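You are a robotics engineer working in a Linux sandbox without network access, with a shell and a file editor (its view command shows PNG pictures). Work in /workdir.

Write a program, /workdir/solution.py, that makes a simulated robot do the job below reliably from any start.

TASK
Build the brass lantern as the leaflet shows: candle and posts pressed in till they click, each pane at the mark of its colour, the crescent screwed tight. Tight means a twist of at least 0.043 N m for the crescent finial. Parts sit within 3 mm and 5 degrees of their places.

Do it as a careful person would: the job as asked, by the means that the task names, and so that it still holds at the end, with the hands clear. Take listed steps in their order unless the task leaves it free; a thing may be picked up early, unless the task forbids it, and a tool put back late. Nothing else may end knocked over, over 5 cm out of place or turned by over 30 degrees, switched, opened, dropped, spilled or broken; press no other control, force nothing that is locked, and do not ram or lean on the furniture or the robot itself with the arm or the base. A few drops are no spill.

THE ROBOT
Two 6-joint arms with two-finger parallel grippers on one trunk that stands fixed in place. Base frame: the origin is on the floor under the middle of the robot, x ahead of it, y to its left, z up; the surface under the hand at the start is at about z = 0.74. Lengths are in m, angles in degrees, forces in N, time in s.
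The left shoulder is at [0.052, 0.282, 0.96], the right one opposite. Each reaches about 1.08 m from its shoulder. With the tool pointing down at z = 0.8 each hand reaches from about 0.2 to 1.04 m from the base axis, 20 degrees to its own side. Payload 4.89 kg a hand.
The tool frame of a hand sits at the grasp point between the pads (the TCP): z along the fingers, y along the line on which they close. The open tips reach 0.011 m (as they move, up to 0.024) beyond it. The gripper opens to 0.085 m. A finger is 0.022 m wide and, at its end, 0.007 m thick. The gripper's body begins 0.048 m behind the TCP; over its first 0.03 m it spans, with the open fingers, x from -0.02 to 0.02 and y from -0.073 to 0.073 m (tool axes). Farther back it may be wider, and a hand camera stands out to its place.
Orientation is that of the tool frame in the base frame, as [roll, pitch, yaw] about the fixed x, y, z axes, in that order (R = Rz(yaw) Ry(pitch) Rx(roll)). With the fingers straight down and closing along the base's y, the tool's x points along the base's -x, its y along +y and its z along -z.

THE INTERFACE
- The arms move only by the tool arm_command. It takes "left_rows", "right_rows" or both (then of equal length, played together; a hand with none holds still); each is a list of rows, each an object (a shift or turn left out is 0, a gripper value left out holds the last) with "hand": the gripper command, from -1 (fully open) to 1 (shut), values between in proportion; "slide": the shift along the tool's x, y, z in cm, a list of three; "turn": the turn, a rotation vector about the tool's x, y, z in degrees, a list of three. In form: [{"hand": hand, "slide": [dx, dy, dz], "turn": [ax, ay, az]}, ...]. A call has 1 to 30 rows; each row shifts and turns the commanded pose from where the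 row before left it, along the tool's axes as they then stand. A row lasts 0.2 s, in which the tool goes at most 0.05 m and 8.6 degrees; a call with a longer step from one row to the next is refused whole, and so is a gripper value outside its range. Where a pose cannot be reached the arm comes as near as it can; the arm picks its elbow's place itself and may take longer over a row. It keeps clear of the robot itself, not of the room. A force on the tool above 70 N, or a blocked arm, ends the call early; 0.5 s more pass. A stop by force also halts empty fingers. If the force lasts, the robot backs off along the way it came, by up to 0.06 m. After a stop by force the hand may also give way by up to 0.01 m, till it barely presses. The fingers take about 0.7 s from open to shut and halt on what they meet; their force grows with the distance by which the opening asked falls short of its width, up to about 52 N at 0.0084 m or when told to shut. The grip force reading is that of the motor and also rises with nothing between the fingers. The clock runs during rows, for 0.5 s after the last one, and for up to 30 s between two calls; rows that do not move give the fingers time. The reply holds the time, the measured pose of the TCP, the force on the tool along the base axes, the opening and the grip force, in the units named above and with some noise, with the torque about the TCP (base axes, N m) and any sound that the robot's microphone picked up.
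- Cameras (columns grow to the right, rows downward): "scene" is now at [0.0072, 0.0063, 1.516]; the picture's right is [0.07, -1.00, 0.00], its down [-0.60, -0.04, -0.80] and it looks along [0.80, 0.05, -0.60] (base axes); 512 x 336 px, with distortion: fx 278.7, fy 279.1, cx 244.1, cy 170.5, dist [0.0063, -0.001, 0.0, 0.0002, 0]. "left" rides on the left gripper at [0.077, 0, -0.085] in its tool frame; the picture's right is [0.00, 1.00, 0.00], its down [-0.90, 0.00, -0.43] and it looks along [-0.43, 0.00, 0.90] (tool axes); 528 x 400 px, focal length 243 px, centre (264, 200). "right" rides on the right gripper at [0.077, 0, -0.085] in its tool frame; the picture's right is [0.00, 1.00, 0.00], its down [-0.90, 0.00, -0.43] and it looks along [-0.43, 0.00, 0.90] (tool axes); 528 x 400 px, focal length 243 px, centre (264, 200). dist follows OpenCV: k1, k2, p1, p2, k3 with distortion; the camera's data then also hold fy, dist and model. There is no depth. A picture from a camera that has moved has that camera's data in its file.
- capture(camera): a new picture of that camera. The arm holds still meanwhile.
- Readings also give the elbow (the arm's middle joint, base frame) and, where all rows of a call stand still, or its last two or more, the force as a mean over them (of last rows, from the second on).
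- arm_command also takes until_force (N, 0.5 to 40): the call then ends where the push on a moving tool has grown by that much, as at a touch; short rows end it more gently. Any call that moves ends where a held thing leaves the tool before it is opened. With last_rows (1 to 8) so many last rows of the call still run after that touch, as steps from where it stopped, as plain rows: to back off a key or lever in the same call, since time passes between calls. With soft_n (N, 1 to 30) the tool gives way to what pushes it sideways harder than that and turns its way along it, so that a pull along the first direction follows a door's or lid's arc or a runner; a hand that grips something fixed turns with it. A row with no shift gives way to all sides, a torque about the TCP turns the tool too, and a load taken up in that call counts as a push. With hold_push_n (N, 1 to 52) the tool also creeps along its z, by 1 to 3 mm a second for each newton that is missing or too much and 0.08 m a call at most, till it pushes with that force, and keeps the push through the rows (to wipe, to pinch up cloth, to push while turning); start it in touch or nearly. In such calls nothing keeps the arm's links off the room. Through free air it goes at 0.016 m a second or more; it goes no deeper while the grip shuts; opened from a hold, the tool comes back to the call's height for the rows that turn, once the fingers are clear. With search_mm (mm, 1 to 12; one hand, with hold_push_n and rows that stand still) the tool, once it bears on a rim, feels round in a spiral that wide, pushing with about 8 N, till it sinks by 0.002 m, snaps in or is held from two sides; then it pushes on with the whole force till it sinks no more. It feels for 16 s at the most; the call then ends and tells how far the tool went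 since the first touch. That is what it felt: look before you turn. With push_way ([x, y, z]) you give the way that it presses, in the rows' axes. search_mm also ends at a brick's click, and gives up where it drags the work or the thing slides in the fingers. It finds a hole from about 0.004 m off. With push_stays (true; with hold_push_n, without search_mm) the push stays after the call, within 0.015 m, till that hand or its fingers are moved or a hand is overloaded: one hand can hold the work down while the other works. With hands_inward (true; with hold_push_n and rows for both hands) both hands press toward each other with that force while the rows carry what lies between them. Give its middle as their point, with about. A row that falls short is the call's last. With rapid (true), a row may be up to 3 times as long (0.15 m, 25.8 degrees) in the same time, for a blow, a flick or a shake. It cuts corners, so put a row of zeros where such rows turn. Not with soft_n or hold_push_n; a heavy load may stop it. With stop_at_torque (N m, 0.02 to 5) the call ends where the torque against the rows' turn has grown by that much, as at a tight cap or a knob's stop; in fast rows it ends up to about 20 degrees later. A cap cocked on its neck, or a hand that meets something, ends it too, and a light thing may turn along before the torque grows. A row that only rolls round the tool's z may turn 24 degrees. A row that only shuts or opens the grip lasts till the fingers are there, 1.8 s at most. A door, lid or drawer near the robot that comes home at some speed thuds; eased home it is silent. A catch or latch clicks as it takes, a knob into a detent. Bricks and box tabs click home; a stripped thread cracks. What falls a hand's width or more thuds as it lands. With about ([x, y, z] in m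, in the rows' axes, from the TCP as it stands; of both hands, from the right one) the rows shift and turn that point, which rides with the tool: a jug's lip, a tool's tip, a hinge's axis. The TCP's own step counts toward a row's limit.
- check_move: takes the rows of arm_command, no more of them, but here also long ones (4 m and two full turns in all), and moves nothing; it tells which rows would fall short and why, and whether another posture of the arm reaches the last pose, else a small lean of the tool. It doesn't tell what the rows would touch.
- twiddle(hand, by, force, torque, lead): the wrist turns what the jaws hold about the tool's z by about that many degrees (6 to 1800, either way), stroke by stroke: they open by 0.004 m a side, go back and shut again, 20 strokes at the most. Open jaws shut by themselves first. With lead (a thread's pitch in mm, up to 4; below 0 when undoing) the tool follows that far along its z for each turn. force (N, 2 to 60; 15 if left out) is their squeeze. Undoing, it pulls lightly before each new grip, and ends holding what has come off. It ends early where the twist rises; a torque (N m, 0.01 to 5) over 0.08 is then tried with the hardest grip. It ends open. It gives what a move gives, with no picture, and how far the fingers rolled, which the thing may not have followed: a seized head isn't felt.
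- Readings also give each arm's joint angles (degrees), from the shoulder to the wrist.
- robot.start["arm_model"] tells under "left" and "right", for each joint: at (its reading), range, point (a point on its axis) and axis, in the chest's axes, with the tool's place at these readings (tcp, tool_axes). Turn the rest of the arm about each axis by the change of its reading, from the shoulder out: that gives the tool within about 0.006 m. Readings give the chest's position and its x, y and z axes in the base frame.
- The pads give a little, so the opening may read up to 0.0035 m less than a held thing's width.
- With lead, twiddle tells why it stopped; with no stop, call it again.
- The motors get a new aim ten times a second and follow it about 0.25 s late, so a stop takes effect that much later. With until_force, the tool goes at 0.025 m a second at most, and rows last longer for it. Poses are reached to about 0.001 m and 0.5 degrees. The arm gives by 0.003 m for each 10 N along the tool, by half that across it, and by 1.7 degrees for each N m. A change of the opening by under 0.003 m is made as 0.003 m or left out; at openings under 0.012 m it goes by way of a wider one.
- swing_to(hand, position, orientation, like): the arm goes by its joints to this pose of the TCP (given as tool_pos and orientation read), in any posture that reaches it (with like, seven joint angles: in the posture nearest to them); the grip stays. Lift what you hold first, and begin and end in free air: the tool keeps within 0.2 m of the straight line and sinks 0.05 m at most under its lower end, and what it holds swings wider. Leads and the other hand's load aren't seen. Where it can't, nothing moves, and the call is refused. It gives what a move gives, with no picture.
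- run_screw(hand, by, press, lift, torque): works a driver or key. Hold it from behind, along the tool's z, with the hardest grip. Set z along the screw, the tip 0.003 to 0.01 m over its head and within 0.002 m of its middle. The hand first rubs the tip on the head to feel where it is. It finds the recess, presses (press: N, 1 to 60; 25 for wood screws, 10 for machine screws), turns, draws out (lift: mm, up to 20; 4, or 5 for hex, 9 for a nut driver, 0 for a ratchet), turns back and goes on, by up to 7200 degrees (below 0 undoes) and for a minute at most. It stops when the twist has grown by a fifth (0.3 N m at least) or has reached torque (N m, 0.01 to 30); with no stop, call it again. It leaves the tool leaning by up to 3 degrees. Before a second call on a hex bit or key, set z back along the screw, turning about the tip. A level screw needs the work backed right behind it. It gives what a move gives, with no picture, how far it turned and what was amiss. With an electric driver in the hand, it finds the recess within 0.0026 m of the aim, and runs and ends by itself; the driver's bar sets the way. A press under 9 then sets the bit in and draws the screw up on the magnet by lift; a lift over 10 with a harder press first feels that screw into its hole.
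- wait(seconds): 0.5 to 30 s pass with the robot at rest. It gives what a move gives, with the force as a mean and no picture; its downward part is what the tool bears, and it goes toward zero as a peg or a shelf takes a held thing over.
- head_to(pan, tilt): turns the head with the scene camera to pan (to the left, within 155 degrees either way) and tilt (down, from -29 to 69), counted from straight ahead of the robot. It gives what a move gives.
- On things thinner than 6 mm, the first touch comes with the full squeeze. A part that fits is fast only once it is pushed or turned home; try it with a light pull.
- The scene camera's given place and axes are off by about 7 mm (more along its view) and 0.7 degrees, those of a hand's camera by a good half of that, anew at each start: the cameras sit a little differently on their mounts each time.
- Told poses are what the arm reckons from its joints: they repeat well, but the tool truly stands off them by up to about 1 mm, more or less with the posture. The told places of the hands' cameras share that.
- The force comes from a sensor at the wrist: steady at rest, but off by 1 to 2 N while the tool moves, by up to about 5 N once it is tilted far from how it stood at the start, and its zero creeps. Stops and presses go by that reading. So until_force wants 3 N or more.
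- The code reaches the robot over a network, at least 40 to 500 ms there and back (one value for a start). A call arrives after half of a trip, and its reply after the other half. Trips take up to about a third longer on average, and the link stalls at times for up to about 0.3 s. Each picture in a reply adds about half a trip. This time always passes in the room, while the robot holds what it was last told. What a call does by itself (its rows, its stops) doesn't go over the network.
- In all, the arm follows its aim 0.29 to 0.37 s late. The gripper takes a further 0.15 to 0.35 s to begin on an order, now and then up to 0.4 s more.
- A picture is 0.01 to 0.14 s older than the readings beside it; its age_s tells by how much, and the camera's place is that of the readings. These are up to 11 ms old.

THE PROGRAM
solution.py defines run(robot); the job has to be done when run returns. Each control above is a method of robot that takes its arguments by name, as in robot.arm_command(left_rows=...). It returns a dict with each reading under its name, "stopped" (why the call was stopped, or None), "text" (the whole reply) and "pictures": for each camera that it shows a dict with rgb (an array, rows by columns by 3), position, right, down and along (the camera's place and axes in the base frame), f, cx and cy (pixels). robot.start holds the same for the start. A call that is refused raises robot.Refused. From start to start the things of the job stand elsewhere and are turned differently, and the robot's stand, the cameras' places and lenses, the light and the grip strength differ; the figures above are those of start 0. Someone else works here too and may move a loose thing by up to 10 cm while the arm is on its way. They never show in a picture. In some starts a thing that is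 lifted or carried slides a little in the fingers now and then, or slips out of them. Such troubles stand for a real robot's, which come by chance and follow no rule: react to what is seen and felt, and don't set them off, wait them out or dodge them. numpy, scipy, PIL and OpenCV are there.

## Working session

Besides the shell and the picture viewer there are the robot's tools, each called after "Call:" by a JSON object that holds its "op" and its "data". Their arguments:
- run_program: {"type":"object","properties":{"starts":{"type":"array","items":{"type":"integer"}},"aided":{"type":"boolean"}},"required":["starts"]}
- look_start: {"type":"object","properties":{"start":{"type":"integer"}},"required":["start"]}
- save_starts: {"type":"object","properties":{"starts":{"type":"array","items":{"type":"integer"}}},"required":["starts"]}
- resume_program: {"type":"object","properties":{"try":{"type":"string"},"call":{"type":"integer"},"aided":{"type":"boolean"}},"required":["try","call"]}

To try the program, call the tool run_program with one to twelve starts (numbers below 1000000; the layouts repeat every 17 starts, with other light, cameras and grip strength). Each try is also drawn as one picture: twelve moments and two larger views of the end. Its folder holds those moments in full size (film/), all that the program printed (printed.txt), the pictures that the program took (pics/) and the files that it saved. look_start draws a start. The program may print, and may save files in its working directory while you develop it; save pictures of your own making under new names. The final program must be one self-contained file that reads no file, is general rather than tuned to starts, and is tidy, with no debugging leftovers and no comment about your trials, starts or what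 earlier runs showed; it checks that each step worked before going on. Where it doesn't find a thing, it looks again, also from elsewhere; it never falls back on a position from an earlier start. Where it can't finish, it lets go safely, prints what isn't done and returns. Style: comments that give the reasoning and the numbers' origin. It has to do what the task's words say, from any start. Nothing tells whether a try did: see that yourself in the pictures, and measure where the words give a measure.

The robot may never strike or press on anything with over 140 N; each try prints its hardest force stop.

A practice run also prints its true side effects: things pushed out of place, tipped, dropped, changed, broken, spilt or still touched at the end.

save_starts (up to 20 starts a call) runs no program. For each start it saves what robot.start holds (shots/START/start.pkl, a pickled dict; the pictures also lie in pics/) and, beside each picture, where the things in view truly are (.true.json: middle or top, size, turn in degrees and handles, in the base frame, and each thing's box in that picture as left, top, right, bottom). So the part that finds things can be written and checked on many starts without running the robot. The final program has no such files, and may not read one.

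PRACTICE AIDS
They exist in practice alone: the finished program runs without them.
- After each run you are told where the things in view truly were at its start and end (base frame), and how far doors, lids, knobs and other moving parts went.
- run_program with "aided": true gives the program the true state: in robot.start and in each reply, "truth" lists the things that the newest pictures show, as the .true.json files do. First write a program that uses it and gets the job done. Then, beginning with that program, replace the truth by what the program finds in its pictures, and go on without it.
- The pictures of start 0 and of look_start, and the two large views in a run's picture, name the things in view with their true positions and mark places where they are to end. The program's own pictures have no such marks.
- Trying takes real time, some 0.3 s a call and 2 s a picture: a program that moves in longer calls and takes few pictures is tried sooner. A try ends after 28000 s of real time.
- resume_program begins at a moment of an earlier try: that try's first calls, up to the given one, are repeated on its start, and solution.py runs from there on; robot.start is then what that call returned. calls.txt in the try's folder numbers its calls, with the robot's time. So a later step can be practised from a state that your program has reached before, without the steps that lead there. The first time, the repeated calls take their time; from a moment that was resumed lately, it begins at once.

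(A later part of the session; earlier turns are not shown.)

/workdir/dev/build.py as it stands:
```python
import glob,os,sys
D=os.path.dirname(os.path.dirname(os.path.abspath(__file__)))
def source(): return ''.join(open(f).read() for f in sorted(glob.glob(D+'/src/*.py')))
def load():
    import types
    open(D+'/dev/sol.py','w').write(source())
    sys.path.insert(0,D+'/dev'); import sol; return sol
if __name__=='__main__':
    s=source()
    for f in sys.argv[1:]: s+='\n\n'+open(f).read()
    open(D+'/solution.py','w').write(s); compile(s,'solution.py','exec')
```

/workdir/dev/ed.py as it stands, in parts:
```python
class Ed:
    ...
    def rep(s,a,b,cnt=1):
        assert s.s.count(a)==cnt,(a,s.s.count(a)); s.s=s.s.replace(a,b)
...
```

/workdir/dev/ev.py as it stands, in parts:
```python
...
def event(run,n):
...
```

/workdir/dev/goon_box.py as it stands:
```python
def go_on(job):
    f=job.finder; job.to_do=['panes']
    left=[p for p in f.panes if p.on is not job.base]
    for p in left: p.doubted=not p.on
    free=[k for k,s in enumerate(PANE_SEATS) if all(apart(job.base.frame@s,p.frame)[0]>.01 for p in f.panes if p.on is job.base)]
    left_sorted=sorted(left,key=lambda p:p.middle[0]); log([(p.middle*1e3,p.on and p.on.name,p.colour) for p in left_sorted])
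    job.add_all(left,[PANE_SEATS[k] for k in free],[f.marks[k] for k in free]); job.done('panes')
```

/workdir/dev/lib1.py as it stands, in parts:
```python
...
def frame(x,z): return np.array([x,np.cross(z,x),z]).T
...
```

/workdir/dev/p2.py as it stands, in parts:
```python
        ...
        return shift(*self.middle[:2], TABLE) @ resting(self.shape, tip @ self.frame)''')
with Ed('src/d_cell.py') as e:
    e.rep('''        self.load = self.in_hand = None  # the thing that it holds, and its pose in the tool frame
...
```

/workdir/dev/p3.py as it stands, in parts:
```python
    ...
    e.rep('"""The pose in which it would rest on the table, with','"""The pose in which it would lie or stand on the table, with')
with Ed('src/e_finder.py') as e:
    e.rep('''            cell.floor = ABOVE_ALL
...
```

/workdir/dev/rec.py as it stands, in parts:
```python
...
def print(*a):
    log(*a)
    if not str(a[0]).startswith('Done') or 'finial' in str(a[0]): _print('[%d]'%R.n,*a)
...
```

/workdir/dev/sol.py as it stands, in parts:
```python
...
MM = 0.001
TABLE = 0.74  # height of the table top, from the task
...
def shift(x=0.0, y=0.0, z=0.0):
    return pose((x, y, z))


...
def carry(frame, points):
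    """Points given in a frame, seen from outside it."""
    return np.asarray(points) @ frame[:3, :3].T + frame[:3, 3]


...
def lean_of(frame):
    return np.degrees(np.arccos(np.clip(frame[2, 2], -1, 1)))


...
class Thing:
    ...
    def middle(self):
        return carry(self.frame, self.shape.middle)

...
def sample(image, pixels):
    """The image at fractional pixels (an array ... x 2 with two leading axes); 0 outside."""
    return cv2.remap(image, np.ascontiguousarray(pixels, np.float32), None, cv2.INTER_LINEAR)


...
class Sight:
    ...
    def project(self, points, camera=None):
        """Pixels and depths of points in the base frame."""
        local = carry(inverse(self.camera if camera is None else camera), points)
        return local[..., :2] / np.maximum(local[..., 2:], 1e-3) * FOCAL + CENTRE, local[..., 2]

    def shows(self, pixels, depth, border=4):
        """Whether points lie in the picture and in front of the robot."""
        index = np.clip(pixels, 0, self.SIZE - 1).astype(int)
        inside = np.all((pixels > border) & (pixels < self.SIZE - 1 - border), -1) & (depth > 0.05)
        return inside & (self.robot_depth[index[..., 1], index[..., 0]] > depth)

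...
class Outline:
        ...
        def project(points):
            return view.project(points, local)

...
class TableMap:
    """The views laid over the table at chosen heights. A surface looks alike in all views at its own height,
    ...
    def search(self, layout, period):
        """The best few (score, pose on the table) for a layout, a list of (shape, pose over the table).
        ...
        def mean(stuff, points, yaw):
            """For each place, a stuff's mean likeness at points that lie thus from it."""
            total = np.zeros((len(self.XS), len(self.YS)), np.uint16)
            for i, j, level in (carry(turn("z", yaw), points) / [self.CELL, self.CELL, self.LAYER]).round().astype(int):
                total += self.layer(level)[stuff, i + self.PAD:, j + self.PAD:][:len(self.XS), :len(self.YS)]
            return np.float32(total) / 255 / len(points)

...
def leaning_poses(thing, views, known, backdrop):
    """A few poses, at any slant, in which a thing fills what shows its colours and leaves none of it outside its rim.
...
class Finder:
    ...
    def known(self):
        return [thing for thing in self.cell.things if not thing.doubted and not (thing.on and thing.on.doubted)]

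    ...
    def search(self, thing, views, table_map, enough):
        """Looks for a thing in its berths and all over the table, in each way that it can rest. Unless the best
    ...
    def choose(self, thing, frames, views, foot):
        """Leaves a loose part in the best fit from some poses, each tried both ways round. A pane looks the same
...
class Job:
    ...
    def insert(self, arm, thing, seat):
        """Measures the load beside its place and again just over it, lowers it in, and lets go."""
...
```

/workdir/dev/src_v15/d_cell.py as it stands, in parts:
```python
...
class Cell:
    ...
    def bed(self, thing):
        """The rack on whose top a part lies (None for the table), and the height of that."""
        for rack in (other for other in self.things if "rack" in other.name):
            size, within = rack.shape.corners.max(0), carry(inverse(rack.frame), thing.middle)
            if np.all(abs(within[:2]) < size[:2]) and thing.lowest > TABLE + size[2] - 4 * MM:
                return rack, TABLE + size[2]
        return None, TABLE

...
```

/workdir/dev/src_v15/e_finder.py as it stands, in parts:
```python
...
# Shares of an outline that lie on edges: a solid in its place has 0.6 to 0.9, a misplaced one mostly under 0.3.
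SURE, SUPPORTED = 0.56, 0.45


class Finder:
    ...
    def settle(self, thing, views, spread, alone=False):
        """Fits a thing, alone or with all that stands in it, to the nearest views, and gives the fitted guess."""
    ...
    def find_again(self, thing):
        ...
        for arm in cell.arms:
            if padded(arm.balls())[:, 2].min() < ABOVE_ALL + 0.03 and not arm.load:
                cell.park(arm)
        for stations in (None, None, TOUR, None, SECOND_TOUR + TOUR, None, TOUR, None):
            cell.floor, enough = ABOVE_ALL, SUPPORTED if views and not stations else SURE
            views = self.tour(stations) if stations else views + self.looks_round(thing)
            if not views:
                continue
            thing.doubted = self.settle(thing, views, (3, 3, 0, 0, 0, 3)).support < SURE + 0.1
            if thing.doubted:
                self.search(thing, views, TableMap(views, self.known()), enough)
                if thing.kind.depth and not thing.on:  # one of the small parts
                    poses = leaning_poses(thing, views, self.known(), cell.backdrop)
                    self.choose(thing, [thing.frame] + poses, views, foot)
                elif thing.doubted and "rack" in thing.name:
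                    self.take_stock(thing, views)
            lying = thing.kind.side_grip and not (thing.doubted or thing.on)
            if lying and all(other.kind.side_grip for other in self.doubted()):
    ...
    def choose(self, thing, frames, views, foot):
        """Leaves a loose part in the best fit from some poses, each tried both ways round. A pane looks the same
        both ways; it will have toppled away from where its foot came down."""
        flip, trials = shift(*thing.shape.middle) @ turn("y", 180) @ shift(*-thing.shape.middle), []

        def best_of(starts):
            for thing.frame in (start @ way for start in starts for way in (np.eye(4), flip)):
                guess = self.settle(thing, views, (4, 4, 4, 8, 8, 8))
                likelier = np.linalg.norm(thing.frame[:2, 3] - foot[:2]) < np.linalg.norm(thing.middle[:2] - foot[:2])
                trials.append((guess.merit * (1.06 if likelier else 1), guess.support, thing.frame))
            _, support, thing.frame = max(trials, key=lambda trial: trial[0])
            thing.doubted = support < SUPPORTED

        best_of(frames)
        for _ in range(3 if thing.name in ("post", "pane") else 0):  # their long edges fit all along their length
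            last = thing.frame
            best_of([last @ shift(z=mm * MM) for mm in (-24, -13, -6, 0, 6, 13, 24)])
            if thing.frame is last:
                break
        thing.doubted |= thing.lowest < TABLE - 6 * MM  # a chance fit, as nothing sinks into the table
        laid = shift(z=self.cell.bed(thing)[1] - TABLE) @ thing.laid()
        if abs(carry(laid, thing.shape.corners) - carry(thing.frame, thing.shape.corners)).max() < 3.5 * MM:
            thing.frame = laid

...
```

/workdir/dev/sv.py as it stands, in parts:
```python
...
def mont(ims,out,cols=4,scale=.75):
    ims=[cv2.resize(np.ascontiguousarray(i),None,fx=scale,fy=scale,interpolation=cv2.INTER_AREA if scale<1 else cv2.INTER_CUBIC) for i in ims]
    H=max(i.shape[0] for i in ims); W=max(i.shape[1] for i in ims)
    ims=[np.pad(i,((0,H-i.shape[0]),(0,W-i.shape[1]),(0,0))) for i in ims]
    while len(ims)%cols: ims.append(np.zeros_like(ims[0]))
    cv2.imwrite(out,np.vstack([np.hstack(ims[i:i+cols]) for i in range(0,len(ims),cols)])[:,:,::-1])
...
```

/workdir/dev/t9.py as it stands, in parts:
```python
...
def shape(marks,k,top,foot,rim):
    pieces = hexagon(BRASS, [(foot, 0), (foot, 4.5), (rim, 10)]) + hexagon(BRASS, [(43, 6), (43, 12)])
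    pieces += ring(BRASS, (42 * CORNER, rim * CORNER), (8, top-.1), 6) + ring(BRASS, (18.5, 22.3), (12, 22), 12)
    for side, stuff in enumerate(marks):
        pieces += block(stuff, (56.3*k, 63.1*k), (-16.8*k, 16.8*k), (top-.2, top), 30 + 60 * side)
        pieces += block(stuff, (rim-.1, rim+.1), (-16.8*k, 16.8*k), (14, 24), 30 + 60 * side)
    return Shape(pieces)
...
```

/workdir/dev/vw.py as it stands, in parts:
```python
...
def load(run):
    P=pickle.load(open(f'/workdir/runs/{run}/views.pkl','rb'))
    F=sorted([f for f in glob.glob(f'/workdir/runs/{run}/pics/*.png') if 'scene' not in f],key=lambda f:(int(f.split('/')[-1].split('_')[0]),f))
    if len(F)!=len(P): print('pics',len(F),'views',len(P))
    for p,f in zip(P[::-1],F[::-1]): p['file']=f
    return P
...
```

```bash
cd /workdir && cut -c1-260 runs/047_start174/log.txt | head -30; python - <<'E'
import pickle,numpy as np
C=pickle.load(open('/workdir/runs/047_start174/calls.pkl','rb'))
for c in C:
    if 16<=c['n']<=25 or 40<=c['n']<=50:
        r=c['r']; print(c['n'],list(c['k']),len(list(c['k'].values())[0]),r['right_tool_pos'],r['right_orientation'],r['right_width'],r['right_finger_force'],r['right_ft_force'],(r['stopped'] or '')[:80])
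E
```

```text
[2 0s] [(array([ 758.9, -360.9,  767.6]), None, 6)]
[9 2205s] search pane NOT FOUND [(130, 0.09), (131, 0.03), (128, 0.01), (142, 0.05), (123, 0.04), (110, 0.03), (0, 0.0)]
[9 2205s] choose pane  [ 755.1 -358.8  764.2] axis [0.51, 0.86, -0.03] [(179, 0.73), (167, 0.71), (183, 0.71), (147, 0.73), (195, 0.7), (223, 0.72), (311, 0.5), (308, 0.5), (310, 0.52), (310, 0.5), (182, 0.74), (144, 0.8), (175, 0.74), (145, 0.79), (280, 0.59)
[17 2223s] choose pane  [ 759.6 -360.5  766.1] axis [-0.51, -0.86, 0.02] [(724, 0.63), (702, 0.66), (597, 0.5), (610, 0.49), (350, 0.5), (337, 0.51), (413, 0.47), (427, 0.48), (350, 0.8), (355, 0.79), (717, 0.56), (415, 0.7), (707, 0.58), (710, 0.58), (377, 0.
[24 2239s]  close pane False [(51.9, [-0.3, -1.1, 2.0]), (51.9, [-0.6, -0.9, 1.4]), (51.9, [-0.2, -0.6, -0.4])]
[24 2239s] Trying again: the grip missed the pane.
[40 2268s] choose pane  [ 758.2 -359.9  765.9] axis [-0.51, -0.86, 0.02] [(347, 0.8), (352, 0.79), (593, 0.43), (590, 0.43), (697, 0.5), (692, 0.49), (690, 0.51), (700, 0.41), (701, 0.73), (713, 0.73), (734, 0.65), (734, 0.65), (726, 0.5), (745, 0.5), (364, 0.
[47 2286s] STOP stopped in row 1 (right hand): the held thing left the tool; the commanded pose is now the measured one
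[47 2286s] Trying again: the right arm was stopped: stopped in row 1 (right hand): the held thing left the tool; the commanded pose is now the measured one.
[48 2287s] STOP stopped in row 3 (right hand): the held thing left the tool; the commanded pose is now the measured one
[48 2287s] Trying again: the right arm was stopped: stopped in row 3 (right hand): the held thing left the tool; the commanded pose is now the measured one.
[64 2318s] search pane NOT FOUND [(153, 0.11), (139, 0.08), (120, 0.06), (142, 0.06), (143, 0.04), (112, 0.01), (0, 0.0)]
[64 2318s] choose pane  [ 743.6 -350.6  770.7] axis [-0.61, -0.79, 0.04] [(266, 0.53), (270, 0.52), (174, 0.77), (175, 0.77), (206, 0.75), (186, 0.75), (200, 0.7), (210, 0.71), (159, 0.5), (154, 0.5), (148, 0.72), (151, 0.73), (156, 0.73), (148, 0.73), (179, 0
[72 2337s] choose pane  [ 747.5 -351.9  764.8] axis [-0.61, -0.79, 0.01] [(291, 0.75), (304, 0.73), (354, 0.32), (398, 0.32), (376, 0.41), (582, 0.37), (622, 0.55), (618, 0.54), (449, 0.5), (558, 0.54), (442, 0.72), (597, 0.59), (569, 0.52), (576, 0.52), (401,
[72 2337s] Trying again: no hand can grip the pane.
[72 2337s] Trying again: no hand can grip the pane.
[72 2337s] Trying again: no hand can grip the pane.
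[72 2337s] Trying again: no hand can grip the pane.
[72 2337s] Trying again: no hand can grip the pane.
[72 2337s] Trying again: no hand can grip the pane.
[72 2337s] Trying again: no hand can grip the pane.
[72 2337s] Trying again: no hand can grip the pane.
[72 2337s] Trying again: no hand can grip the pane.
[72 2337s] Trying again: no hand can grip the pane.
[72 2337s] Giving up: no hand can grip the pane. Not done: panes.
16 ['right_rows'] 6 [0.7353, -0.3754, 0.8279] [179.9, 25.1, -140.0] 0.0852 0.0 [1.5, -0.4, -0.3] 
18 ['right_rows'] 1 [0.7354, -0.3753, 0.8281] [179.8, 25.1, -140.0] 0.0519 0.0 [1.4, -0.6, -0.3] 
19 ['right_rows'] 6 [0.7644, -0.3758, 0.8389] [170.6, -0.9, -120.5] 0.0519 0.1 [-0.3, -0.5, -0.7] 
21 ['right_rows'] 1 [0.7611, -0.3752, 0.8292] [170.1, -1.1, -120.6] 0.0519 0.0 [0.3, -0.7, 0.2] 
22 ['right_rows', 'until_force'] 8 [0.7542, -0.3722, 0.7911] [170.6, -0.9, -120.1] 0.0519 0.0 [-0.3, -1.1, 2.0] 
23 ['right_rows', 'until_force'] 4 [0.7544, -0.3723, 0.791] [170.8, -0.9, -120.1] 0.0519 0.0 [-0.6, -0.9, 1.4] stopped in row 3 (right hand): the force on the tool changed by as much as was a
24 ['right_rows'] 12 [0.7625, -0.3752, 0.8451] [170.3, -1.1, -120.1] 0.0519 0.0 [-0.2, -0.6, -0.4] 
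25 ['right_rows'] 11 [0.5505, -0.3404, 1.0205] [-179.8, 0.1, -180.0] 0.0519 0.1 [1.0, -0.7, 0.0] 
41 ['right_rows'] 1 [0.7392, -0.3777, 0.8291] [180.0, 24.8, -140.0] 0.0519 0.1 [1.7, -0.8, -0.4] 
42 ['right_rows'] 5 [0.7419, -0.3973, 0.8425] [176.2, -0.6, -120.4] 0.0519 0.1 [0.0, -0.3, 0.1] 
44 ['right_rows'] 1 [0.7412, -0.3964, 0.8329] [176.1, -1.3, -120.4] 0.0519 0.1 [0.1, -0.8, 0.7] 
45 ['right_rows', 'until_force'] 8 [0.7382, -0.3957, 0.7938] [175.7, -0.9, -119.9] 0.0519 0.1 [-0.1, -0.6, 0.7] 
46 ['right_rows', 'until_force'] 4 [0.7384, -0.3958, 0.7883] [176.4, -1.0, -120.4] 0.0519 0.1 [0.2, -1.0, 0.8] 
47 ['right_rows'] 1 [0.7383, -0.3954, 0.7938] [176.1, -0.6, -120.5] 0.0 41.4 [0.7, -1.0, 2.7] stopped in row 1 (right hand): the held thing left the tool; the commanded pose 
48 ['right_rows'] 15 [0.7347, -0.3934, 0.8016] [176.1, -0.7, -121.9] 0.0 42.3 [0.2, -0.6, 0.2] stopped in row 3 (right hand): the held thing left the tool; the commanded pose 
49 ['right_rows'] 13 [0.5492, -0.3399, 1.0193] [-180.0, -0.1, 179.9] 0.0 41.8 [0.2, -0.9, 0.2] 
50 ['right_rows'] 7 [0.6956, -0.2841, 0.9665] [180.0, 0.2, 144.9] 0.0 41.5 [-0.1, -0.3, 0.6] 
```

```bash
cd /workdir && export OMP_NUM_THREADS=1 OPENBLAS_NUM_THREADS=1 && python - <<'E'
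import sys; sys.path.insert(0,'dev')
from ed import Ed
with Ed('src/e_finder.py') as e:
    e.rep('''        thing.doubted |= thing.lowest < TABLE - 6 * MM  # a chance fit, as nothing sinks into the table
        laid = shift(z=self.cell.bed(thing)[1] - TABLE) @ thing.laid()
        if abs(carry(laid, thing.shape.corners) - carry(thing.frame, thing.shape.corners)).max() < 3.5 * MM:
''','''        # Heights are seen worst. A fit that is nearly flat is laid flat; one deep in the table has come by chance.
        ground = self.cell.bed(thing)[1]
        laid, sunk = shift(z=ground - TABLE) @ thing.laid(), max(ground - thing.lowest, 0)
        thing.doubted |= sunk > 8 * MM
        if abs(carry(laid, thing.shape.corners) - carry(thing.frame, thing.shape.corners)).max() < 3 * MM + sunk:
''')
with Ed('src/d_cell.py') as e:
    e.rep('thing.lowest > TABLE + size[2] - 4 * MM:','thing.lowest > TABLE + size[2] - 8 * MM:')
E
python dev/build.py dev/rec.py dev/resume.py dev/goon_box.py
```

```text
(no output)
```

Call:
{"op": "resume_program", "data": {"try": "046_start174", "call": 866, "aided": true}}

```text
start 174: the program ran to its end; ended at 2398 s after 76 calls; force stops 0; side effects: none; picture: runs/048_start174/film.png
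truly, at the start (base frame, m): lantern base middle [0.761, -0.079, 0.754], turned -72.0 degrees; red pane middle [0.769, -0.248, 0.798], turned -79.0 degrees; green pane middle [0.857, -0.362, 0.798], turned -79.0 degrees; blue pane middle [0.782, -0.311, 0.798], turned -79.0 degrees; red pane middle [0.845, -0.299, 0.798], turned -79.0 degrees; green pane middle [0.795, -0.375, 0.798], turned -79.0 degrees; blue pane middle [0.832, -0.235, 0.798], turned -79.0 degrees; lantern crown middle [0.952, 0.185, 0.747], turned -101.0 degrees; lantern dome middle [0.98, -0.07, 0.781], turned -46.0 degrees; battery candle middle [0.789, 0.114, 0.758], turned -165.0 degrees; lantern post middle [0.73, 0.296, 0.806], turned -67.0 degrees; lantern post middle [0.751, 0.245, 0.806], turned -67.0 degrees; lantern post middle [0.772, 0.194, 0.806], turned -67.0 degrees; lantern post middle [0.782, 0.317, 0.806], turned -67.0 degrees; lantern post middle [0.803, 0.267, 0.806], turned -67.0 degrees; lantern post middle [0.824, 0.216, 0.806], turned -67.0 degrees
truly, at the end (base frame, m): lantern base middle [0.704, -0.025, 0.754], turned -68.0 degrees; red pane middle [0.664, 0.006, 0.802], turned -128.0 degrees; green pane middle [0.656, -0.044, 0.802], turned -69.0 degrees; blue pane middle [0.71, 0.025, 0.802], turned 172.0 degrees; red pane middle [0.743, -0.055, 0.802], turned -128.0 degrees; green pane middle [0.75, -0.007, 0.802], turned 112.0 degrees; blue pane middle [0.697, -0.073, 0.802], turned 171.0 degrees; lantern crown middle [0.952, 0.185, 0.747], turned -101.0 degrees; lantern dome middle [0.98, -0.07, 0.781], turned -46.0 degrees; battery candle middle [0.704, -0.025, 0.784], turned 110.0 degrees; lantern post middle [0.668, -0.07, 0.811], turned 1.0 degrees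; lantern post middle [0.725, -0.079, 0.811], turned -99.0 degrees; lantern post middle [0.646, -0.016, 0.811], turned -97.0 degrees; lantern post middle [0.761, -0.033, 0.811], turned -98.0 degrees; lantern post middle [0.682, 0.029, 0.811], turned -25.0 degrees; lantern post middle [0.74, 0.021, 0.811], turned -74.0 degrees
```

```bash
cd /workdir && export OMP_NUM_THREADS=1 OPENBLAS_NUM_THREADS=1 && cut -c1-200 runs/048_start174/log.txt | head -20; cd dev && python mkresume.py 046_start171 601 && cd .. && python dev/build.py dev/rec.py dev/resume.py dev/goon_box.py
```

```text
[2 0s] [(array([ 758.9, -360.9,  767.6]), None, 6)]
[9 2205s] search pane NOT FOUND [(129, 0.09), (111, 0.11), (128, 0.01), (143, 0.06), (123, 0.04), (110, 0.02), (0, 0.0)]
[9 2205s] choose pane  [ 747.3 -374.1  772.2] axis [-0.48, -0.88, -0.05] [(168, 0.72), (117, 0.75), (177, 0.7), (142, 0.73), (109, 0.42), (114, 0.41), (124, 0.78), (108, 0.83), (115, 0.76), (123, 0.76
[17 2223s] choose pane  [ 758.6 -361.8  768.2] axis [-0.51, -0.86, 0.0] [(659, 0.58), (663, 0.58), (478, 0.64), (504, 0.61), (671, 0.63), (670, 0.6), (656, 0.58), (656, 0.58), (635, 0.57), (643, 0.57)
[25 2240s] pick pane right tilt 0 w 40.8 [] F [ 0.2 -0.8 -0.1]
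[32 2290s]  measure True rough [-0.2 -0.8  0.5 -0.7  0.2 -0.3] base [-0.  0. -0.] 294/0.76 294/0.76 295/0.76 291/0.76 291/0.76 292/0.75 294/0.76 295/0.73 294/0.76 301/0.33 [] truth (array([ 0. , -0.8,
[36 2299s]  close pane True [(18.0, [-1.8, -0.7, 1.1]), (18.0, [-1.5, -1.3, 1.7]), (4.5, [-0.8, -0.7, 1.7])]
[46 2331s]  measure True rough [ 1.3 -0.2 -0.  -0.2 -1.1 -0. ] base [0.7 0.1 0.2] 137/0.47 135/0.47 136/0.45 118/0.37 123/0.35 163/0.33 111/0.32 183/0.28 100/0.34 173/0.30 [('base', 1165, 0.6)] truth 
[50 2343s]  measure False fine [ 0.  0.  0.  0.  0. -0.] base [-0.2 -0.5 -0.3] 50/0.17 [('base', 1084, 0.56)] truth (array([-0.2, -0.1,  0.2]), 1)
[59 2362s]  press (np.True_, False) start [-0.5  0.5] (0.2 -0.1 1.1|0 -1 1) (-0.3 -0.1 0.3|2 -0 3) (-0.4 -0.1 0.3|1 -0 3)
[74 2389s] search pane [710.   25.2 801.9] [(86, 0.13), (80, 0.1), (52, 0.0), (38, 0.01), (40, 0.0), (50, 0.0), (76, 0.01), (70, 0.01), (60, 0.68)]
[74 2389s]  check pane [[('pane', 86, 0.13)], [('pane', 80, 0.1)], [('pane', 52, 0.0)]] truth (array([ 0. , -0.2,  0.1]), 0)
[74 2389s] Done: panes.
[74 2389s] cpu 46 mem 302
```

Call:
{"op": "resume_program", "data": {"try": "046_start171", "call": 601, "aided": true}}

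```text
start 171: the program ran to its end; ended at 2103 s after 496 calls; force stops 0; side effects: none; picture: runs/049_start171/film.png
truly, at the start (base frame, m): lantern base middle [0.861, 0.01, 0.754], turned -97.0 degrees; red pane middle [0.763, -0.146, 0.798], turned -90.0 degrees; green pane middle [0.827, -0.276, 0.798], turned -90.0 degrees; blue pane middle [0.763, -0.211, 0.798], turned -90.0 degrees; red pane middle [0.827, -0.211, 0.798], turned -90.0 degrees; green pane middle [0.763, -0.276, 0.798], turned -90.0 degrees; blue pane middle [0.827, -0.146, 0.798], turned -90.0 degrees; lantern crown middle [0.993, 0.222, 0.747], turned 84.0 degrees; lantern dome middle [1.027, -0.056, 0.781], turned 164.0 degrees; battery candle middle [0.778, 0.146, 0.758], turned -27.0 degrees; lantern post middle [0.816, 0.349, 0.806], turned -97.0 degrees; lantern post middle [0.809, 0.294, 0.806], turned -97.0 degrees; lantern post middle [0.802, 0.24, 0.806], turned -97.0 degrees; lantern post middle [0.871, 0.342, 0.806], turned -97.0 degrees; lantern post middle [0.865, 0.287, 0.806], turned -97.0 degrees; lantern post middle [0.858, 0.233, 0.806], turned -97.0 degrees
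truly, at the end (base frame, m): lantern base middle [0.697, 0.021, 0.754], turned -101.0 degrees; red pane middle [0.681, 0.071, 0.802], turned 19.0 degrees; green pane middle [0.747, 0.011, 0.802], turned -101.0 degrees; blue pane middle [0.73, 0.058, 0.802], turned -42.0 degrees; red pane middle [0.713, -0.027, 0.802], turned -161.0 degrees; green pane middle [0.648, 0.03, 0.802], turned 79.0 degrees; blue pane middle [0.664, -0.015, 0.802], turned -41.0 degrees; lantern crown middle [0.993, 0.222, 0.747], turned 84.0 degrees; lantern dome middle [1.027, -0.056, 0.781], turned 164.0 degrees; battery candle middle [0.697, 0.021, 0.784], turned 173.0 degrees; lantern post middle [0.74, -0.018, 0.811], turned -132.0 degrees; lantern post middle [0.642, 0.002, 0.811], turned -155.0 degrees; lantern post middle [0.685, -0.036, 0.811], turned 68.0 degrees; lantern post middle [0.709, 0.077, 0.811], turned -110.0 degrees; lantern post middle [0.752, 0.039, 0.811], turned -19.0 degrees; lantern post middle [0.654, 0.059, 0.811], turned -126.0 degrees
[100] Trying again: the pane slipped out of the right hand.
[148] Trying again: the pane met something on the way to its place.
[382] Trying again: the pane isn't seen in its place.
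```

```bash
cd /workdir && cut -c1-250 runs/049_start171/log.txt | head -90
```

```text
[2 0s] [(array([762.9, -66.4, 789.8]), None, 4), (array([ 763.4, -211.4,  797.8]), 'pane rack', 6), (array([ 763.5, -276.4,  797.8]), 'pane rack', 5), (array([ 827.4, -146.3,  797.8]), 'pane rack', 6), (array([ 827.4, -211.3,  797.8]), 'pane rack', 4
[10 1230s] search pane NOT FOUND [(165, 0.11), (64, 0.03)]
[10 1230s] choose pane  [ 766.4 -171.8  794.6] axis [0.04, -0.69, 0.72] [(201, 0.03), (208, 0.03), (138, 0.7), (142, 0.7), (152, 0.55), (147, 0.5), (129, 0.67), (128, 0.66), (121, 0.68), (121, 0.68), (133, 0.71), (129, 0.69), (145, 0.7), (143, 0.72),
[19 1258s] choose pane  [ 765.7 -168.9  795.7] axis [0.05, -0.73, 0.68] [(310, 0.73), (312, 0.74), (280, 0.61), (278, 0.58), (286, 0.69), (289, 0.7), (296, 0.74), (303, 0.74), (332, 0.8), (329, 0.8), (327, 0.79), (329, 0.78), (370, 0.68), (371, 0.69)
[28 1278s] pick pane right tilt 3 w 4.3 [] F [-0.3 -1.7  0. ]
[34 1300s]  measure True rough [ 5.8 -0.3 -1.7  0.1 -6.5  0.4] base [ 0. -0.  0.] 112/0.88 115/0.87 122/0.80 118/0.66 120/0.81 111/0.91 127/0.76 96/0.85 127/0.68 98/0.71 [] truth (array([-0.1,  1.2, -0.7]), 28)
[38 1307s]  close pane True [(18.3, [2.1, -0.1, -1.9]), (18.3, [2.7, -0.7, -2.3]), (4.3, [2.0, -0.7, -2.0])]
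[45 1323s]  measure True rough [-2.7 -0.1 -0.4 -0.   2.  -0.1] base [ 0.2 -0.6 -0.1] 157/0.83 154/0.84 156/0.81 147/0.70 104/0.37 155/0.85 105/0.37 153/0.75 65/0.30 207/0.24 [('base', 1020, 0.79)] truth (array([-0.2, -0. ,  0.9]), 2)
[49 1332s]  measure True fine [ 0.3  0.3 -1.8  0.  -0.1 -0. ] base [0.2 0.5 0. ] 45/0.59 [('base', 864, 0.74)] truth (array([-0.2,  0.3,  1.6]), 0)
[57 1346s]  press (np.True_, False) start [ 0.2 -0.2] (-1.1 -0.1 -2.2|-1 0 3) (-1.1 -0.1 -2.2|-1 0 3)
[62 1351s]  check pane [[('pane', 24, 0.56), ('base', 836, 0.78)]] truth (array([-0. ,  0.8,  0.2]), 0)
[70 1365s] pick pane right tilt 0 w 4.3 [] F [ 0.5 -1.5  0.2]
[76 1387s]  measure True rough [ 0.   0.1  0.1 -0.1 -0.  -0.1] base [-0.2 -0.6 -0.1] 125/0.83 125/0.82 121/0.84 118/0.70 125/0.83 125/0.83 98/0.49 128/0.67 101/0.28 159/0.25 [('base', 861, 0.71)] truth (array([-0.8,  0.3, -0.3]), 1)
[80 1395s]  measure True fine [ 0.3 -0.  -0.2 -0.  -0.  -0. ] base [0.1 0.1 0.1] 46/0.66 [('base', 790, 0.73)] truth (array([-0.2,  0.8, -0.1]), 1)
[88 1409s]  press (np.True_, False) start [-0.1  0.2] (0.2 0.7 0.5|0 -1 4) (0.2 0.3 0.4|0 -2 4)
[93 1415s]  check pane [[('pane', 40, 0.73), ('base', 763, 0.71)]] truth (array([0.4, 0.8, 0.3]), 0)
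[100 1428s] STOP stopped in row 8 (right hand): the held thing left the tool; the commanded pose is now the measured one
[100 1428s] Trying again: the pane slipped out of the right hand.
[116 1456s] choose pane  [ 763.8 -275.4  811.3] axis [-0.01, -0.01, -1.0] [(324, 0.64), (326, 0.64), (492, 0.62), (489, 0.62), (385, 0.59), (383, 0.61), (350, 0.77), (350, 0.78), (355, 0.74), (356, 0.74), (302, 0.62), (303, 0.62), (282, 0.61), (275, 
[124 1477s] pick pane right tilt 35 w 4.3 [] F [ 0.5 -1.9  0. ]
[131 1503s]  measure True rough [-9.1  0.1 -0.8 -0.5 14.2 -0.1] base [0. 0. 0.] 81/0.45 81/0.35 90/0.29 85/0.20 85/0.41 68/0.49 100/0.38 65/0.56 102/0.32 75/0.36 [] truth (array([-6.7, 11.3,  9.7]), 108)
[135 1510s]  close pane True [(17.9, [4.5, 0.5, -4.3]), (17.9, [4.3, 0.6, -4.6]), (4.3, [4.8, 0.7, -4.6])]
[145 1542s]  measure True rough [  3.6  -0.5 -10.1  -0.5  -2.2  -0.7] base [ 0.7 -0.1 -0. ] 118/0.24 107/0.32 105/0.33 104/0.40 101/0.28 125/0.31 96/0.29 147/0.26 98/0.27 142/0.26 [('base', 925, 0.69)] truth (array([-1.2, -8.4, 22.6]), 162)
[148 1553s] Trying again: the pane met something on the way to its place.
[151 1554s]  measure True rough [  7.6   0.4  12.9   0.5 -13.6   0.6] base [ 1.6 -1.4  1.2] 117/0.29 113/0.43 116/0.41 105/0.33 108/0.56 131/0.30 101/0.31 123/0.33 89/0.24 154/0.19 [('base', 934, 0.69)] truth (array([-0.5, -3.5, 11. ]), 165)
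[155 1564s]  measure True fine [-0.7  0.2  0.1 -0.   0.1 -0. ] base [-0.   0.1  0.3] 49/0.48 [('base', 788, 0.71)] truth (array([ 0.5, -0.4, 11.4]), 178)
[168 1582s]  press (False, False) start [ 0.5 -0.1] (-0.0 -1.0 16.4|0 -2 2) (0.2 -1.1 16.1|-1 -2 3) (0.1 -1.1 15.6|-1 1 5) (0.1 -1.1 15.3|-1 1 7) (0.2 -1.1 15.1|-1 -2 7) (0.4 -1.0 14.7|-2 1 9) (0.4 -0.9 14.6|-1 -2 6)
[183 1603s]  press (False, False) start [ 0.6 -0.3] (0.2 -1.1 16.9|0 -2 1) (0.2 -1.0 16.7|0 -4 2) (0.2 -1.2 15.8|0 -2 3) (0.2 -1.2 15.3|2 -2 5) (0.4 -1.0 15.2|0 -1 6) (0.4 -1.2 14.4|-1 -1 7) (0.3 -1.2 14.1|2 -2 8) (0.4 -1.3 14.1|-0 -1 4)
[193 1617s]  press (False, False) start [0.1 0.1] (-0.7 -0.9 16.4|-1 -2 4) (-0.6 -1.0 16.1|-2 0 6) (-0.5 -1.1 15.9|-2 1 6) (-0.4 -1.1 15.6|-2 1 8) (-0.5 -1.1 15.5|1 0 4)
[211 1642s]  press (False, False) start [-0.  -0.2] (-0.1 -0.5 21.2|-1 -1 4) (0.1 -0.6 20.0|-1 1 4) (-0.1 -0.5 19.4|-1 -1 5) (-0.2 -1.0 18.2|-1 -1 5) (-0.4 -1.1 17.2|-1 -1 5) (-0.4 -1.2 16.8|-1 -1 5) (-0.5 -1.4 15.4|-1 2 6) (-0.5 -1.3 15.2|-1 -1 6) (
[225 1661s]  press (False, False) start [1.  0.4] (1.0 0.0 16.6|1 1 4) (1.2 0.1 16.1|0 0 5) (1.2 0.0 15.7|0 0 6) (1.1 -0.4 15.2|-0 1 8) (1.2 -0.4 14.9|-0 -2 8) (1.2 -0.4 14.6|-1 -2 10) (1.2 -0.5 14.5|0 1 5)
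[239 1680s]  press (False, False) start [-0.1 -0.4] (0.2 -0.8 17.1|-0 -3 2) (0.3 -1.2 16.0|-0 -0 4) (0.3 -1.2 15.9|-0 -0 4) (0.4 -1.2 15.6|-1 0 5) (0.4 -1.2 15.1|0 0 7) (0.4 -1.2 14.6|0 0 9) (0.3 -1.1 14.6|1 -2 4)
[254 1700s]  press (False, False) start [ 0.2 -0.3] (-0.6 -1.0 17.2|-0 -3 2) (-0.2 -1.3 16.4|1 -2 2) (-0.2 -1.2 16.0|-0 -3 4) (-0.1 -1.5 15.9|-0 -1 5) (0.0 -1.5 15.6|-0 -1 6) (0.1 -1.3 15.0|-1 -1 8) (0.2 -1.4 14.7|-2 -1 9) (0.1 -1.4 14.6|2 -2 4)
[270 1723s]  press (False, False) start [0.6 0.7] (-1.0 -1.0 16.3|0 -1 3) (-0.9 -1.1 16.0|-0 -1 5) (-0.6 -1.0 15.7|-0 -1 6) (-0.4 -1.0 15.5|-1 -1 7) (0.5 -1.2 14.1|1 -2 6) (0.6 -1.3 13.7|2 -1 8) (0.4 -1.5 13.2|1 -1 8) (0.7 -1.1 12.8|2 -1 9) (0.7 -1.1
[283 1742s]  press (False, False) start [0.1 0.1] (-0.2 -0.4 18.1|-0 -3 1) (0.1 -0.4 17.3|-0 -1 3) (0.1 -0.4 17.1|-1 -0 4) (0.1 -0.8 16.5|-1 -0 6) (0.1 -0.8 16.4|-1 -0 6) (0.2 -0.7 15.9|-2 0 8) (0.3 -0.8 15.5|-1 -0 10) (0.2 -0.8 15.4|2 -1 4)
[306 1774s]  press (False, False) start [-0.3  0.1] (0.6 0.2 21.6|1 0 3) (0.8 0.2 20.5|2 -1 4) (0.8 0.0 19.4|1 -0 3) (0.9 0.2 19.3|2 -2 5) (1.0 -0.6 18.0|2 -1 4) (1.8 -1.0 16.5|2 -2 5) (2.1 -1.2 15.5|2 -2 4) (2.4 -1.4 15.0|2 -2 5) (2.8 -1.8 13.5|2 -1
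[326 1802s]  press (False, False) start [-0.2 -0.6] (-0.7 0.2 18.5|-3 1 2) (-0.8 0.1 18.2|-2 1 3) (-1.2 0.2 16.5|-2 0 3) (-1.0 -0.1 14.9|-3 1 2) (-1.2 0.1 14.4|-2 0 3) (-1.1 0.4 14.0|-3 -0 3) (-1.1 0.3 13.2|-2 1 4) (-1.1 0.2 12.5|-2 -1 4) (-1.1 0.1 1
[347 1832s]  press (False, False) start [-0.8 -0.8] (-0.6 -0.7 21.0|0 0 1) (-0.0 -0.9 20.3|0 -1 2) (-0.2 -1.0 19.9|2 -1 2) (0.3 -1.2 18.6|2 -1 2) (0.3 -1.1 18.2|2 -2 3) (0.7 -1.6 16.9|2 -1 3) (1.1 -1.4 16.4|0 -2 4) (1.3 -1.7 15.6|2 -1 3) (1.4 -1.7 15
[358 1848s]  press (np.True_, False) start [ 0.3 -0.6] (0.6 -1.0 9.6|-0 -1 4) (0.7 -0.9 9.6|-1 -3 7) (1.2 -1.6 8.2|0 -3 5) (0.4 -2.1 7.8|2 -2 2)
[374 1874s] search pane NOT FOUND [(77, 0.04), (118, 0.03), (112, 0.07), (86, 0.5)]
[382 1886s] Trying again: the pane isn't seen in its place.
[390 1901s] pick pane right tilt 1 w 4.3 [] F [ 0.7 -2.4 -0.3]
[394 1910s]  measure True rough [ 1.5 -0.  -0.3  0.2 -0.8 -0.2] base [ 0.5 -0.3  0. ] 134/0.81 134/0.81 134/0.81 114/0.68 135/0.81 134/0.81 123/0.50 137/0.79 93/0.31 166/0.24 [('base', 879, 0.66)] truth (array([ 0.6,  0.4, -0.5]), 179)
[398 1918s]  measure True fine [ 0.2  0.  -0.1  0.  -0.   0. ] base [-0.6  0.2 -0.1] 53/0.72 [('base', 768, 0.67)] truth (array([ 0.5,  0.2, -0.6]), 180)
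[406 1931s]  press (np.True_, False) start [ 0.5 -0.4] (-0.1 -0.3 0.6|-0 0 4) (-0.1 -0.3 0.6|0 0 4)
[411 1938s]  check pane [[('pane', 43, 0.88), ('base', 759, 0.69)]] truth (array([-0.4,  0.3,  0.4]), 180)
[418 1950s] pick pane right tilt 0 w 4.3 [] F [ 0.9 -2.3 -0.4]
[422 1961s]  measure True rough [-0.   0.1  0.2 -0.1  0.3 -0.1] base [0.5 0.6 0.2] 107/0.73 108/0.73 109/0.72 109/0.67 107/0.74 107/0.73 106/0.73 107/0.73 105/0.68 148/0.28 [('base', 1023, 0.66)] truth (array([ 0.4, -0.4,  0.5]), 0)
[426 1970s]  measure True fine [-0.3  0.1  0.2  0.   0.  -0. ] base [-0.4 -0.3 -0.1] 30/0.84 [('base', 857, 0.65)] truth (array([-0.3,  0. ,  0. ]), 0)
[434 1983s]  press (np.True_, False) start [0.  0.4] (-0.4 -0.0 0.4|0 0 4) (-0.4 -0.1 0.4|1 0 1)
[439 1989s]  check pane [[('pane', 35, 0.62), ('base', 853, 0.69)]] truth (array([-0.9, -0. ,  0.6]), 2)
[446 2002s] pick pane right tilt 0 w 4.3 [] F [ 0.3 -3.  -0.6]
[450 2014s]  measure True rough [-1.  -0.2  0.  -0.3  1.  -0.2] base [-0.9  1.  -0.2] 137/0.82 136/0.83 135/0.82 120/0.61 135/0.85 138/0.83 132/0.50 150/0.49 117/0.30 163/0.27 [('base', 1260, 0.67)] truth (array([ 0.1, -0.4, -0.1]), 0)
[454 2024s]  measure True fine [ 0.7 -0.  -0.   0.  -0.3 -0. ] base [ 0.5 -0.4  0. ] 57/0.82 [('base', 1089, 0.6)] truth (array([ 0.2, -0.3,  0.7]), 1)
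[461 2037s]  press (np.True_, False) start [-0.1 -0.1] (0.3 -0.1 0.2|-1 -1 3) (0.3 -0.2 0.2|-1 -0 4)
[466 2042s]  check pane [[('pane', 59, 0.49), ('base', 1074, 0.65)]] truth (array([ 0.3, -1.3,  1.1]), 0)
[473 2057s] pick pane right tilt 0 w 4.3 [] F [ 0.8 -2.9  0. ]
[477 2066s]  measure True rough [-0.8  0.1  0.1  0.2  0.3 -0.2] base [-0.3 -0.1  0.3] 106/0.93 106/0.93 107/0.93 103/0.89 107/0.93 106/0.93 108/0.92 108/0.92 83/0.27 151/0.29 [('base', 1026, 0.66)] truth (array([ 0.2, -0.4, -0.5]), 0)
[481 2075s]  measure False fine [ 0. -0. -0. -0. -0.  0.] base [ 0.4 -0.2 -0.2] 34/0.31 [('base', 899, 0.56)] truth (array([-0.4, -0.2, -0.1]), 0)
[489 2089s]  press (np.True_, False) start [0.5 0.2] (0.6 0.2 0.1|-1 -0 5) (0.7 0.2 0.1|-1 0 4)
[494 2095s]  check pane [[('pane', 33, 0.62), ('base', 866, 0.62)]] truth (array([ 0.9, -0.8,  0.3]), 0)
[494 2095s] Done: panes.
[494 2095s] cpu 112 mem 303
```

```bash
cd /workdir && export OMP_NUM_THREADS=1 OPENBLAS_NUM_THREADS=1 && grep -H 'check pane' runs/04*/log.txt runs/03*/log.txt 2>/dev/null | grep -E ', 1[678][0-9]\)$' | cut -c6-140; grep -c 'check pane' runs/04[136]*/log.txt | awk -F: '{s+=$2} END {print s}'; python - <<'E'
import sys; sys.path.insert(0,'dev')
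from ed import Ed
with Ed('src/e_finder.py') as e:
    e.rep('''            thing.doubted = self.settle(thing, views, (3, 3, 0, 0, 0, 3)).support < SURE + 0.1
''','''            unsteady = thing.name in SLENDER and not thing.on and lean_of(thing.frame) < 15  # it can't have stayed so
            thing.doubted = unsteady or self.settle(thing, views, (3, 3, 0, 0, 0, 3)).support < SURE + 0.1
''')
    e.rep('''SURE, SUPPORTED = 0.56, 0.45
''','''SURE, SUPPORTED = 0.56, 0.45
SLENDER = ("post", "pane")
''')
    e.rep('''        def best_of(starts):
            for thing.frame in (start @ way for start in starts for way in (np.eye(4), flip)):
                guess = self.settle(thing, views, (4, 4, 4, 8, 8, 8))
                likelier = np.linalg.norm(thing.frame[:2, 3] - foot[:2]) < np.linalg.norm(thing.middle[:2] - foot[:2])
                trials.append((guess.merit * (1.06 if likelier else 1), guess.support, thing.frame))
''','''        def toppled_away():
            return np.linalg.norm(thing.frame[:3, 3] - foot) < np.linalg.norm(thing.middle - foot)

        def best_of(starts):
            for thing.frame in starts + [start @ flip for start in starts if thing.name != "pane"]:
                guess = self.settle(thing, views, (4, 4, 4, 8, 8, 8))
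                if thing.name == "pane" and not toppled_away():
                    thing.frame = thing.frame @ flip
                trials.append((guess.merit * (1.06 if toppled_away() else 1), guess.support, thing.frame))
''')
    e.rep('''3 if thing.name in ("post", "pane") else 0)''','''3 if thing.name in SLENDER else 0)''')
E
sed -n '/def find_again/,/def clear_spots/p' src/e_finder.py
```

```text
041_start151/log.txt:[502 1036s]  check pane [[('pane', 88, 0.57), ('base', 1148, 0.73)]] truth (array([-1.3,  1.2, -0.4]), 180)
041_start152/log.txt:[471 979s]  check pane [[('pane', 36, 0.53), ('base', 731, 0.62)]] truth (array([ 0.7, -0.7, -0.3]), 180)
041_start153/log.txt:[520 1113s]  check pane [[('pane', 33, 0.86), ('base', 851, 0.81)]] truth (array([-0.4,  0.3,  0.2]), 180)
041_start153/log.txt:[709 1580s]  check pane [[('pane', 39, 0.49), ('base', 886, 0.57)]] truth (array([-0. , -1.1,  0.2]), 180)
041_start154/log.txt:[593 1318s]  check pane [[('pane', 53, 0.52), ('base', 831, 0.65)]] truth (array([ 0.8, -0.5,  0.6]), 180)
041_start154/log.txt:[695 1577s]  check pane [[('pane', 43, 0.64), ('base', 894, 0.65)]] truth (array([ 0.6, -2.2,  2.2]), 180)
041_start154/log.txt:[801 1818s]  check pane [[('pane', 43, 0.34), ('base', 815, 0.56)]] truth (array([ 1. , -0.9,  0. ]), 180)
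041_start156/log.txt:[495 1154s]  check pane [[('pane', 43, 0.52), ('base', 953, 0.7)]] truth (array([0.5, 0.5, 0.5]), 180)
041_start158/log.txt:[669 1321s]  check pane [[('pane', 97, 0.34), ('base', 1058, 0.65)]] truth (array([0. , 0.3, 2. ]), 180)
041_start161/log.txt:[625 1323s]  check pane [[('pane', 48, 0.6), ('base', 825, 0.67)]] truth (array([-0.2, -0.5, -0.1]), 178)
043_start163/log.txt:[683 1385s]  check pane [[('pane', 31, 0.74), ('base', 963, 0.46)]] truth (array([0.3, 0.6, 0.3]), 180)
043_start164/log.txt:[985 2048s]  check pane [[('pane', 30, 0.67), ('base', 781, 0.36)]] truth (array([ 1.,  0., -0.]), 180)
043_start166/log.txt:[1078 2082s]  check pane [[('pane', 26, 0.14), ('base', 825, 0.5)]] truth (array([-0.7, -0.4,  0.1]), 180)
043_start167/log.txt:[875 1891s]  check pane [[('pane', 37, 0.81), ('base', 875, 0.76)]] truth (array([-0.3,  0. ,  0.1]), 180)
043_start167/log.txt:[1103 2453s]  check pane [[('pane', 24, 0.56), ('base', 776, 0.58)]] truth (array([ 0.6, -0.1,  0.2]), 180)
043_start168/log.txt:[726 1694s]  check pane [[('pane', 103, 0.52), ('base', 1073, 0.72)]] truth (array([0. , 1.1, 0.5]), 178)
043_start168/log.txt:[936 2233s]  check pane [[('pane', 32, 0.91), ('base', 914, 0.63)]] truth (array([-0.8,  0.6,  0.6]), 180)
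046_start170/log.txt:[816 1884s]  check pane [[('pane', 22, 0.93), ('base', 799, 0.65)]] truth (array([-0.1, -0.4,  0.3]), 180)
046_start171/log.txt:[1035 2021s]  check pane [[('pane', 33, 0.44), ('base', 875, 0.8)]] truth (array([0.6, 0.8, 0.3]), 180)
046_start171/log.txt:[1491 2999s]  check pane [[('pane', 24, 0.96), ('base', 767, 0.54)]] truth (array([1.1, 0.7, 0.2]), 180)
046_start172/log.txt:[707 1511s]  check pane [[('pane', 28, 0.54), ('base', 1023, 0.67)]] truth (array([-0.2,  1.2,  0.4]), 180)
046_start173/log.txt:[769 1658s]  check pane [[('pane', 49, 0.48), ('base', 988, 0.71)]] truth (array([1. , 1.6, 0.3]), 180)
046_start174/log.txt:[509 1219s]  check pane [[('pane', 30, 0.83), ('base', 982, 0.64)]] truth (array([-0.5, -0.7,  0.2]), 180)
046_start177/log.txt:[668 1406s]  check pane [[('pane', 90, 0.55), ('base', 1084, 0.76)]] truth (array([ 0.4,  0. , -0.1]), 178)
046_start177/log.txt:[810 1749s]  check pane [[('pane', 61, 0.66), ('base', 1059, 0.67)]] truth (array([ 0.2, -0.2,  0.2]), 180)
046_start177/log.txt:[1067 2334s]  check pane [[('pane', 65, 0.49), ('base', 957, 0.5)]] truth (array([-0.2,  0.2,  0. ]), 180)
049_start171/log.txt:[411 1938s]  check pane [[('pane', 43, 0.88), ('base', 759, 0.69)]] truth (array([-0.4,  0.3,  0.4]), 180)
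141
    def find_again(self, thing):
        """Looks for a thing that may have moved or fallen: round where it was, and then all over the table.
        Each tour begins with new pictures, as the thing may have moved on since the last."""
        cell, foot, views = self.cell, thing.frame[:3, 3], []
        before = Guess(cell.group(thing), np.zeros(6))
        for arm in cell.arms:
            if padded(arm.balls())[:, 2].min() < ABOVE_ALL + 0.03 and not arm.load:
                cell.park(arm)
        for stations in (None, None, TOUR, None, SECOND_TOUR + TOUR, None, TOUR, None):
            cell.floor, enough = ABOVE_ALL, SUPPORTED if views and not stations else SURE
            views = self.tour(stations) if stations else views + self.looks_round(thing)
            if not views:
                continue
            unsteady = thing.name in SLENDER and not thing.on and lean_of(thing.frame) < 15  # it can't have stayed so
            thing.doubted = unsteady or self.settle(thing, views, (3, 3, 0, 0, 0, 3)).support < SURE + 0.1
            if thing.doubted:
                self.search(thing, views, TableMap(views, self.known()), enough)
                if thing.kind.depth and not thing.on:  # one of the small parts
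                    poses = leaning_poses(thing, views, self.known(), cell.backdrop)
                    self.choose(thing, [thing.frame] + poses, views, foot)
                elif thing.doubted and "rack" in thing.name:
                    self.take_stock(thing, views)
            lying = thing.kind.side_grip and not (thing.doubted or thing.on)
            if lying and all(other.kind.side_grip for other in self.doubted()):
                # Nothing tall is astray, so the hand can go low. Only from there do a post's two ends look different.
                cell.floor = TABLE
                near = self.looks_round(thing, 0.17)
                self.choose(thing, [thing.frame], near if len(near) > 1 else near + views, foot)
                views += near
            if not thing.doubted:
                return True
        before.undo()
        return False

    def take_stock(self, rack, views):
        """If the rack itself is where it is thought to be, the parts that aren't seen in it are to be looked for."""
        if self.settle(rack, views, np.zeros(6), alone=True).support > SUPPORTED:
            for part in self.cell.group(rack)[1:]:
                if self.standing(part, views) < SUPPORTED:
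                    part.on, part.doubted = None, True

    def choose(self, thing, frames, views, foot):
        """Leaves a loose part in the best fit from some poses, each tried both ways round. A pane looks the same
        both ways; it will have toppled away from where its foot came down."""
        flip, trials = shift(*thing.shape.middle) @ turn("y", 180) @ shift(*-thing.shape.middle), []

        def toppled_away():
            return np.linalg.norm(thing.frame[:3, 3] - foot) < np.linalg.norm(thing.middle - foot)

        def best_of(starts):
            for thing.frame in starts + [start @ flip for start in starts if thing.name != "pane"]:
                guess = self.settle(thing, views, (4, 4, 4, 8, 8, 8))
                if thing.name == "pane" and not toppled_away():
                    thing.frame = thing.frame @ flip
                trials.append((guess.merit * (1.06 if toppled_away() else 1), guess.support, thing.frame))
            _, support, thing.frame = max(trials, key=lambda trial: trial[0])
            thing.doubted = support < SUPPORTED

        best_of(frames)
        for _ in range(3 if thing.name in SLENDER else 0):  # their long edges fit all along their length
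            last = thing.frame
            best_of([last @ shift(z=mm * MM) for mm in (-24, -13, -6, 0, 6, 13, 24)])
            if thing.frame is last:
                break
        # Heights are seen worst. A fit that is nearly flat is laid flat; one deep in the table has come by chance.
        ground = self.cell.bed(thing)[1]
        laid, sunk = shift(z=ground - TABLE) @ thing.laid(), max(ground - thing.lowest, 0)
        thing.doubted |= sunk > 8 * MM
        if abs(carry(laid, thing.shape.corners) - carry(thing.frame, thing.shape.corners)).max() < 3 * MM + sunk:
            thing.frame = laid

    def clear_spots(self, thing, wanted, movable=(), planned=(), pitch=7):
```

```bash
cd /workdir/dev && export OMP_NUM_THREADS=1 OPENBLAS_NUM_THREADS=1 && cat > y4.py <<'E'
from ev import *
ims=[]
for run,n in (('046_start170',758),('046_start170',827),('046_start174',576),('046_start174',641)):
    job,th,vs,nv,true,ch=event(run,n); f=job.finder
    f.search(th,vs,TableMap(vs,f.known()),SURE); f.choose(th,[th.frame]+leaning_poses(th,vs,f.known(),job.cell.backdrop),vs,th.frame[:3,3]); f.choose(th,[th.frame],nv,th.frame[:3,3])
    P=load(run); p=[p for p in P if p['n']==nv[0].n][0]
    print([t for t in p['truth'] if 'pane' in t['name'] and np.linalg.norm(t['centre']-true)<.02])
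    up=np.sign(th.frame[2,1])
    x,z=np.meshgrid(np.arange(-26,26,.2),np.arange(106,-6,-.2))
    pts=carry(th.frame,np.stack([x,np.full_like(x,2.2*up),z],-1)*MM)
    acc=[]
    for v in nv:
        px,d=v.project(pts)
        if v.shows(px,d).mean()>.97: acc.append(sample(v.raw,px).astype(float))
    print(len(acc))
    if acc: ims.append(np.uint8(np.mean(acc,0)))
mont(ims,'/workdir/view/a.png',4,1)
E
cd .. && python dev/build.py && cd dev && python y4.py
```

```text
[{'name': 'green pane', 'centre': [0.725, -0.317, 0.742], 'size': [0.041, 0.004, 0.1], 'yaw': -77.0, 'tilt': 90, 'foot_top_z': [0.74, 0.744]}]
4
[{'name': 'red pane', 'centre': [0.75, -0.252, 0.742], 'size': [0.041, 0.004, 0.1], 'yaw': -96.0, 'tilt': 90, 'foot_top_z': [0.74, 0.744]}]
4
[{'name': 'green pane', 'centre': [0.648, -0.267, 0.742], 'size': [0.041, 0.004, 0.1], 'yaw': -147.0, 'tilt': 90, 'foot_top_z': [0.74, 0.744]}]
4
[{'name': 'blue pane', 'centre': [0.76, -0.257, 0.768], 'size': [0.041, 0.004, 0.1], 'yaw': -116.0, 'tilt': 90, 'foot_top_z': [0.766, 0.77]}]
3
```

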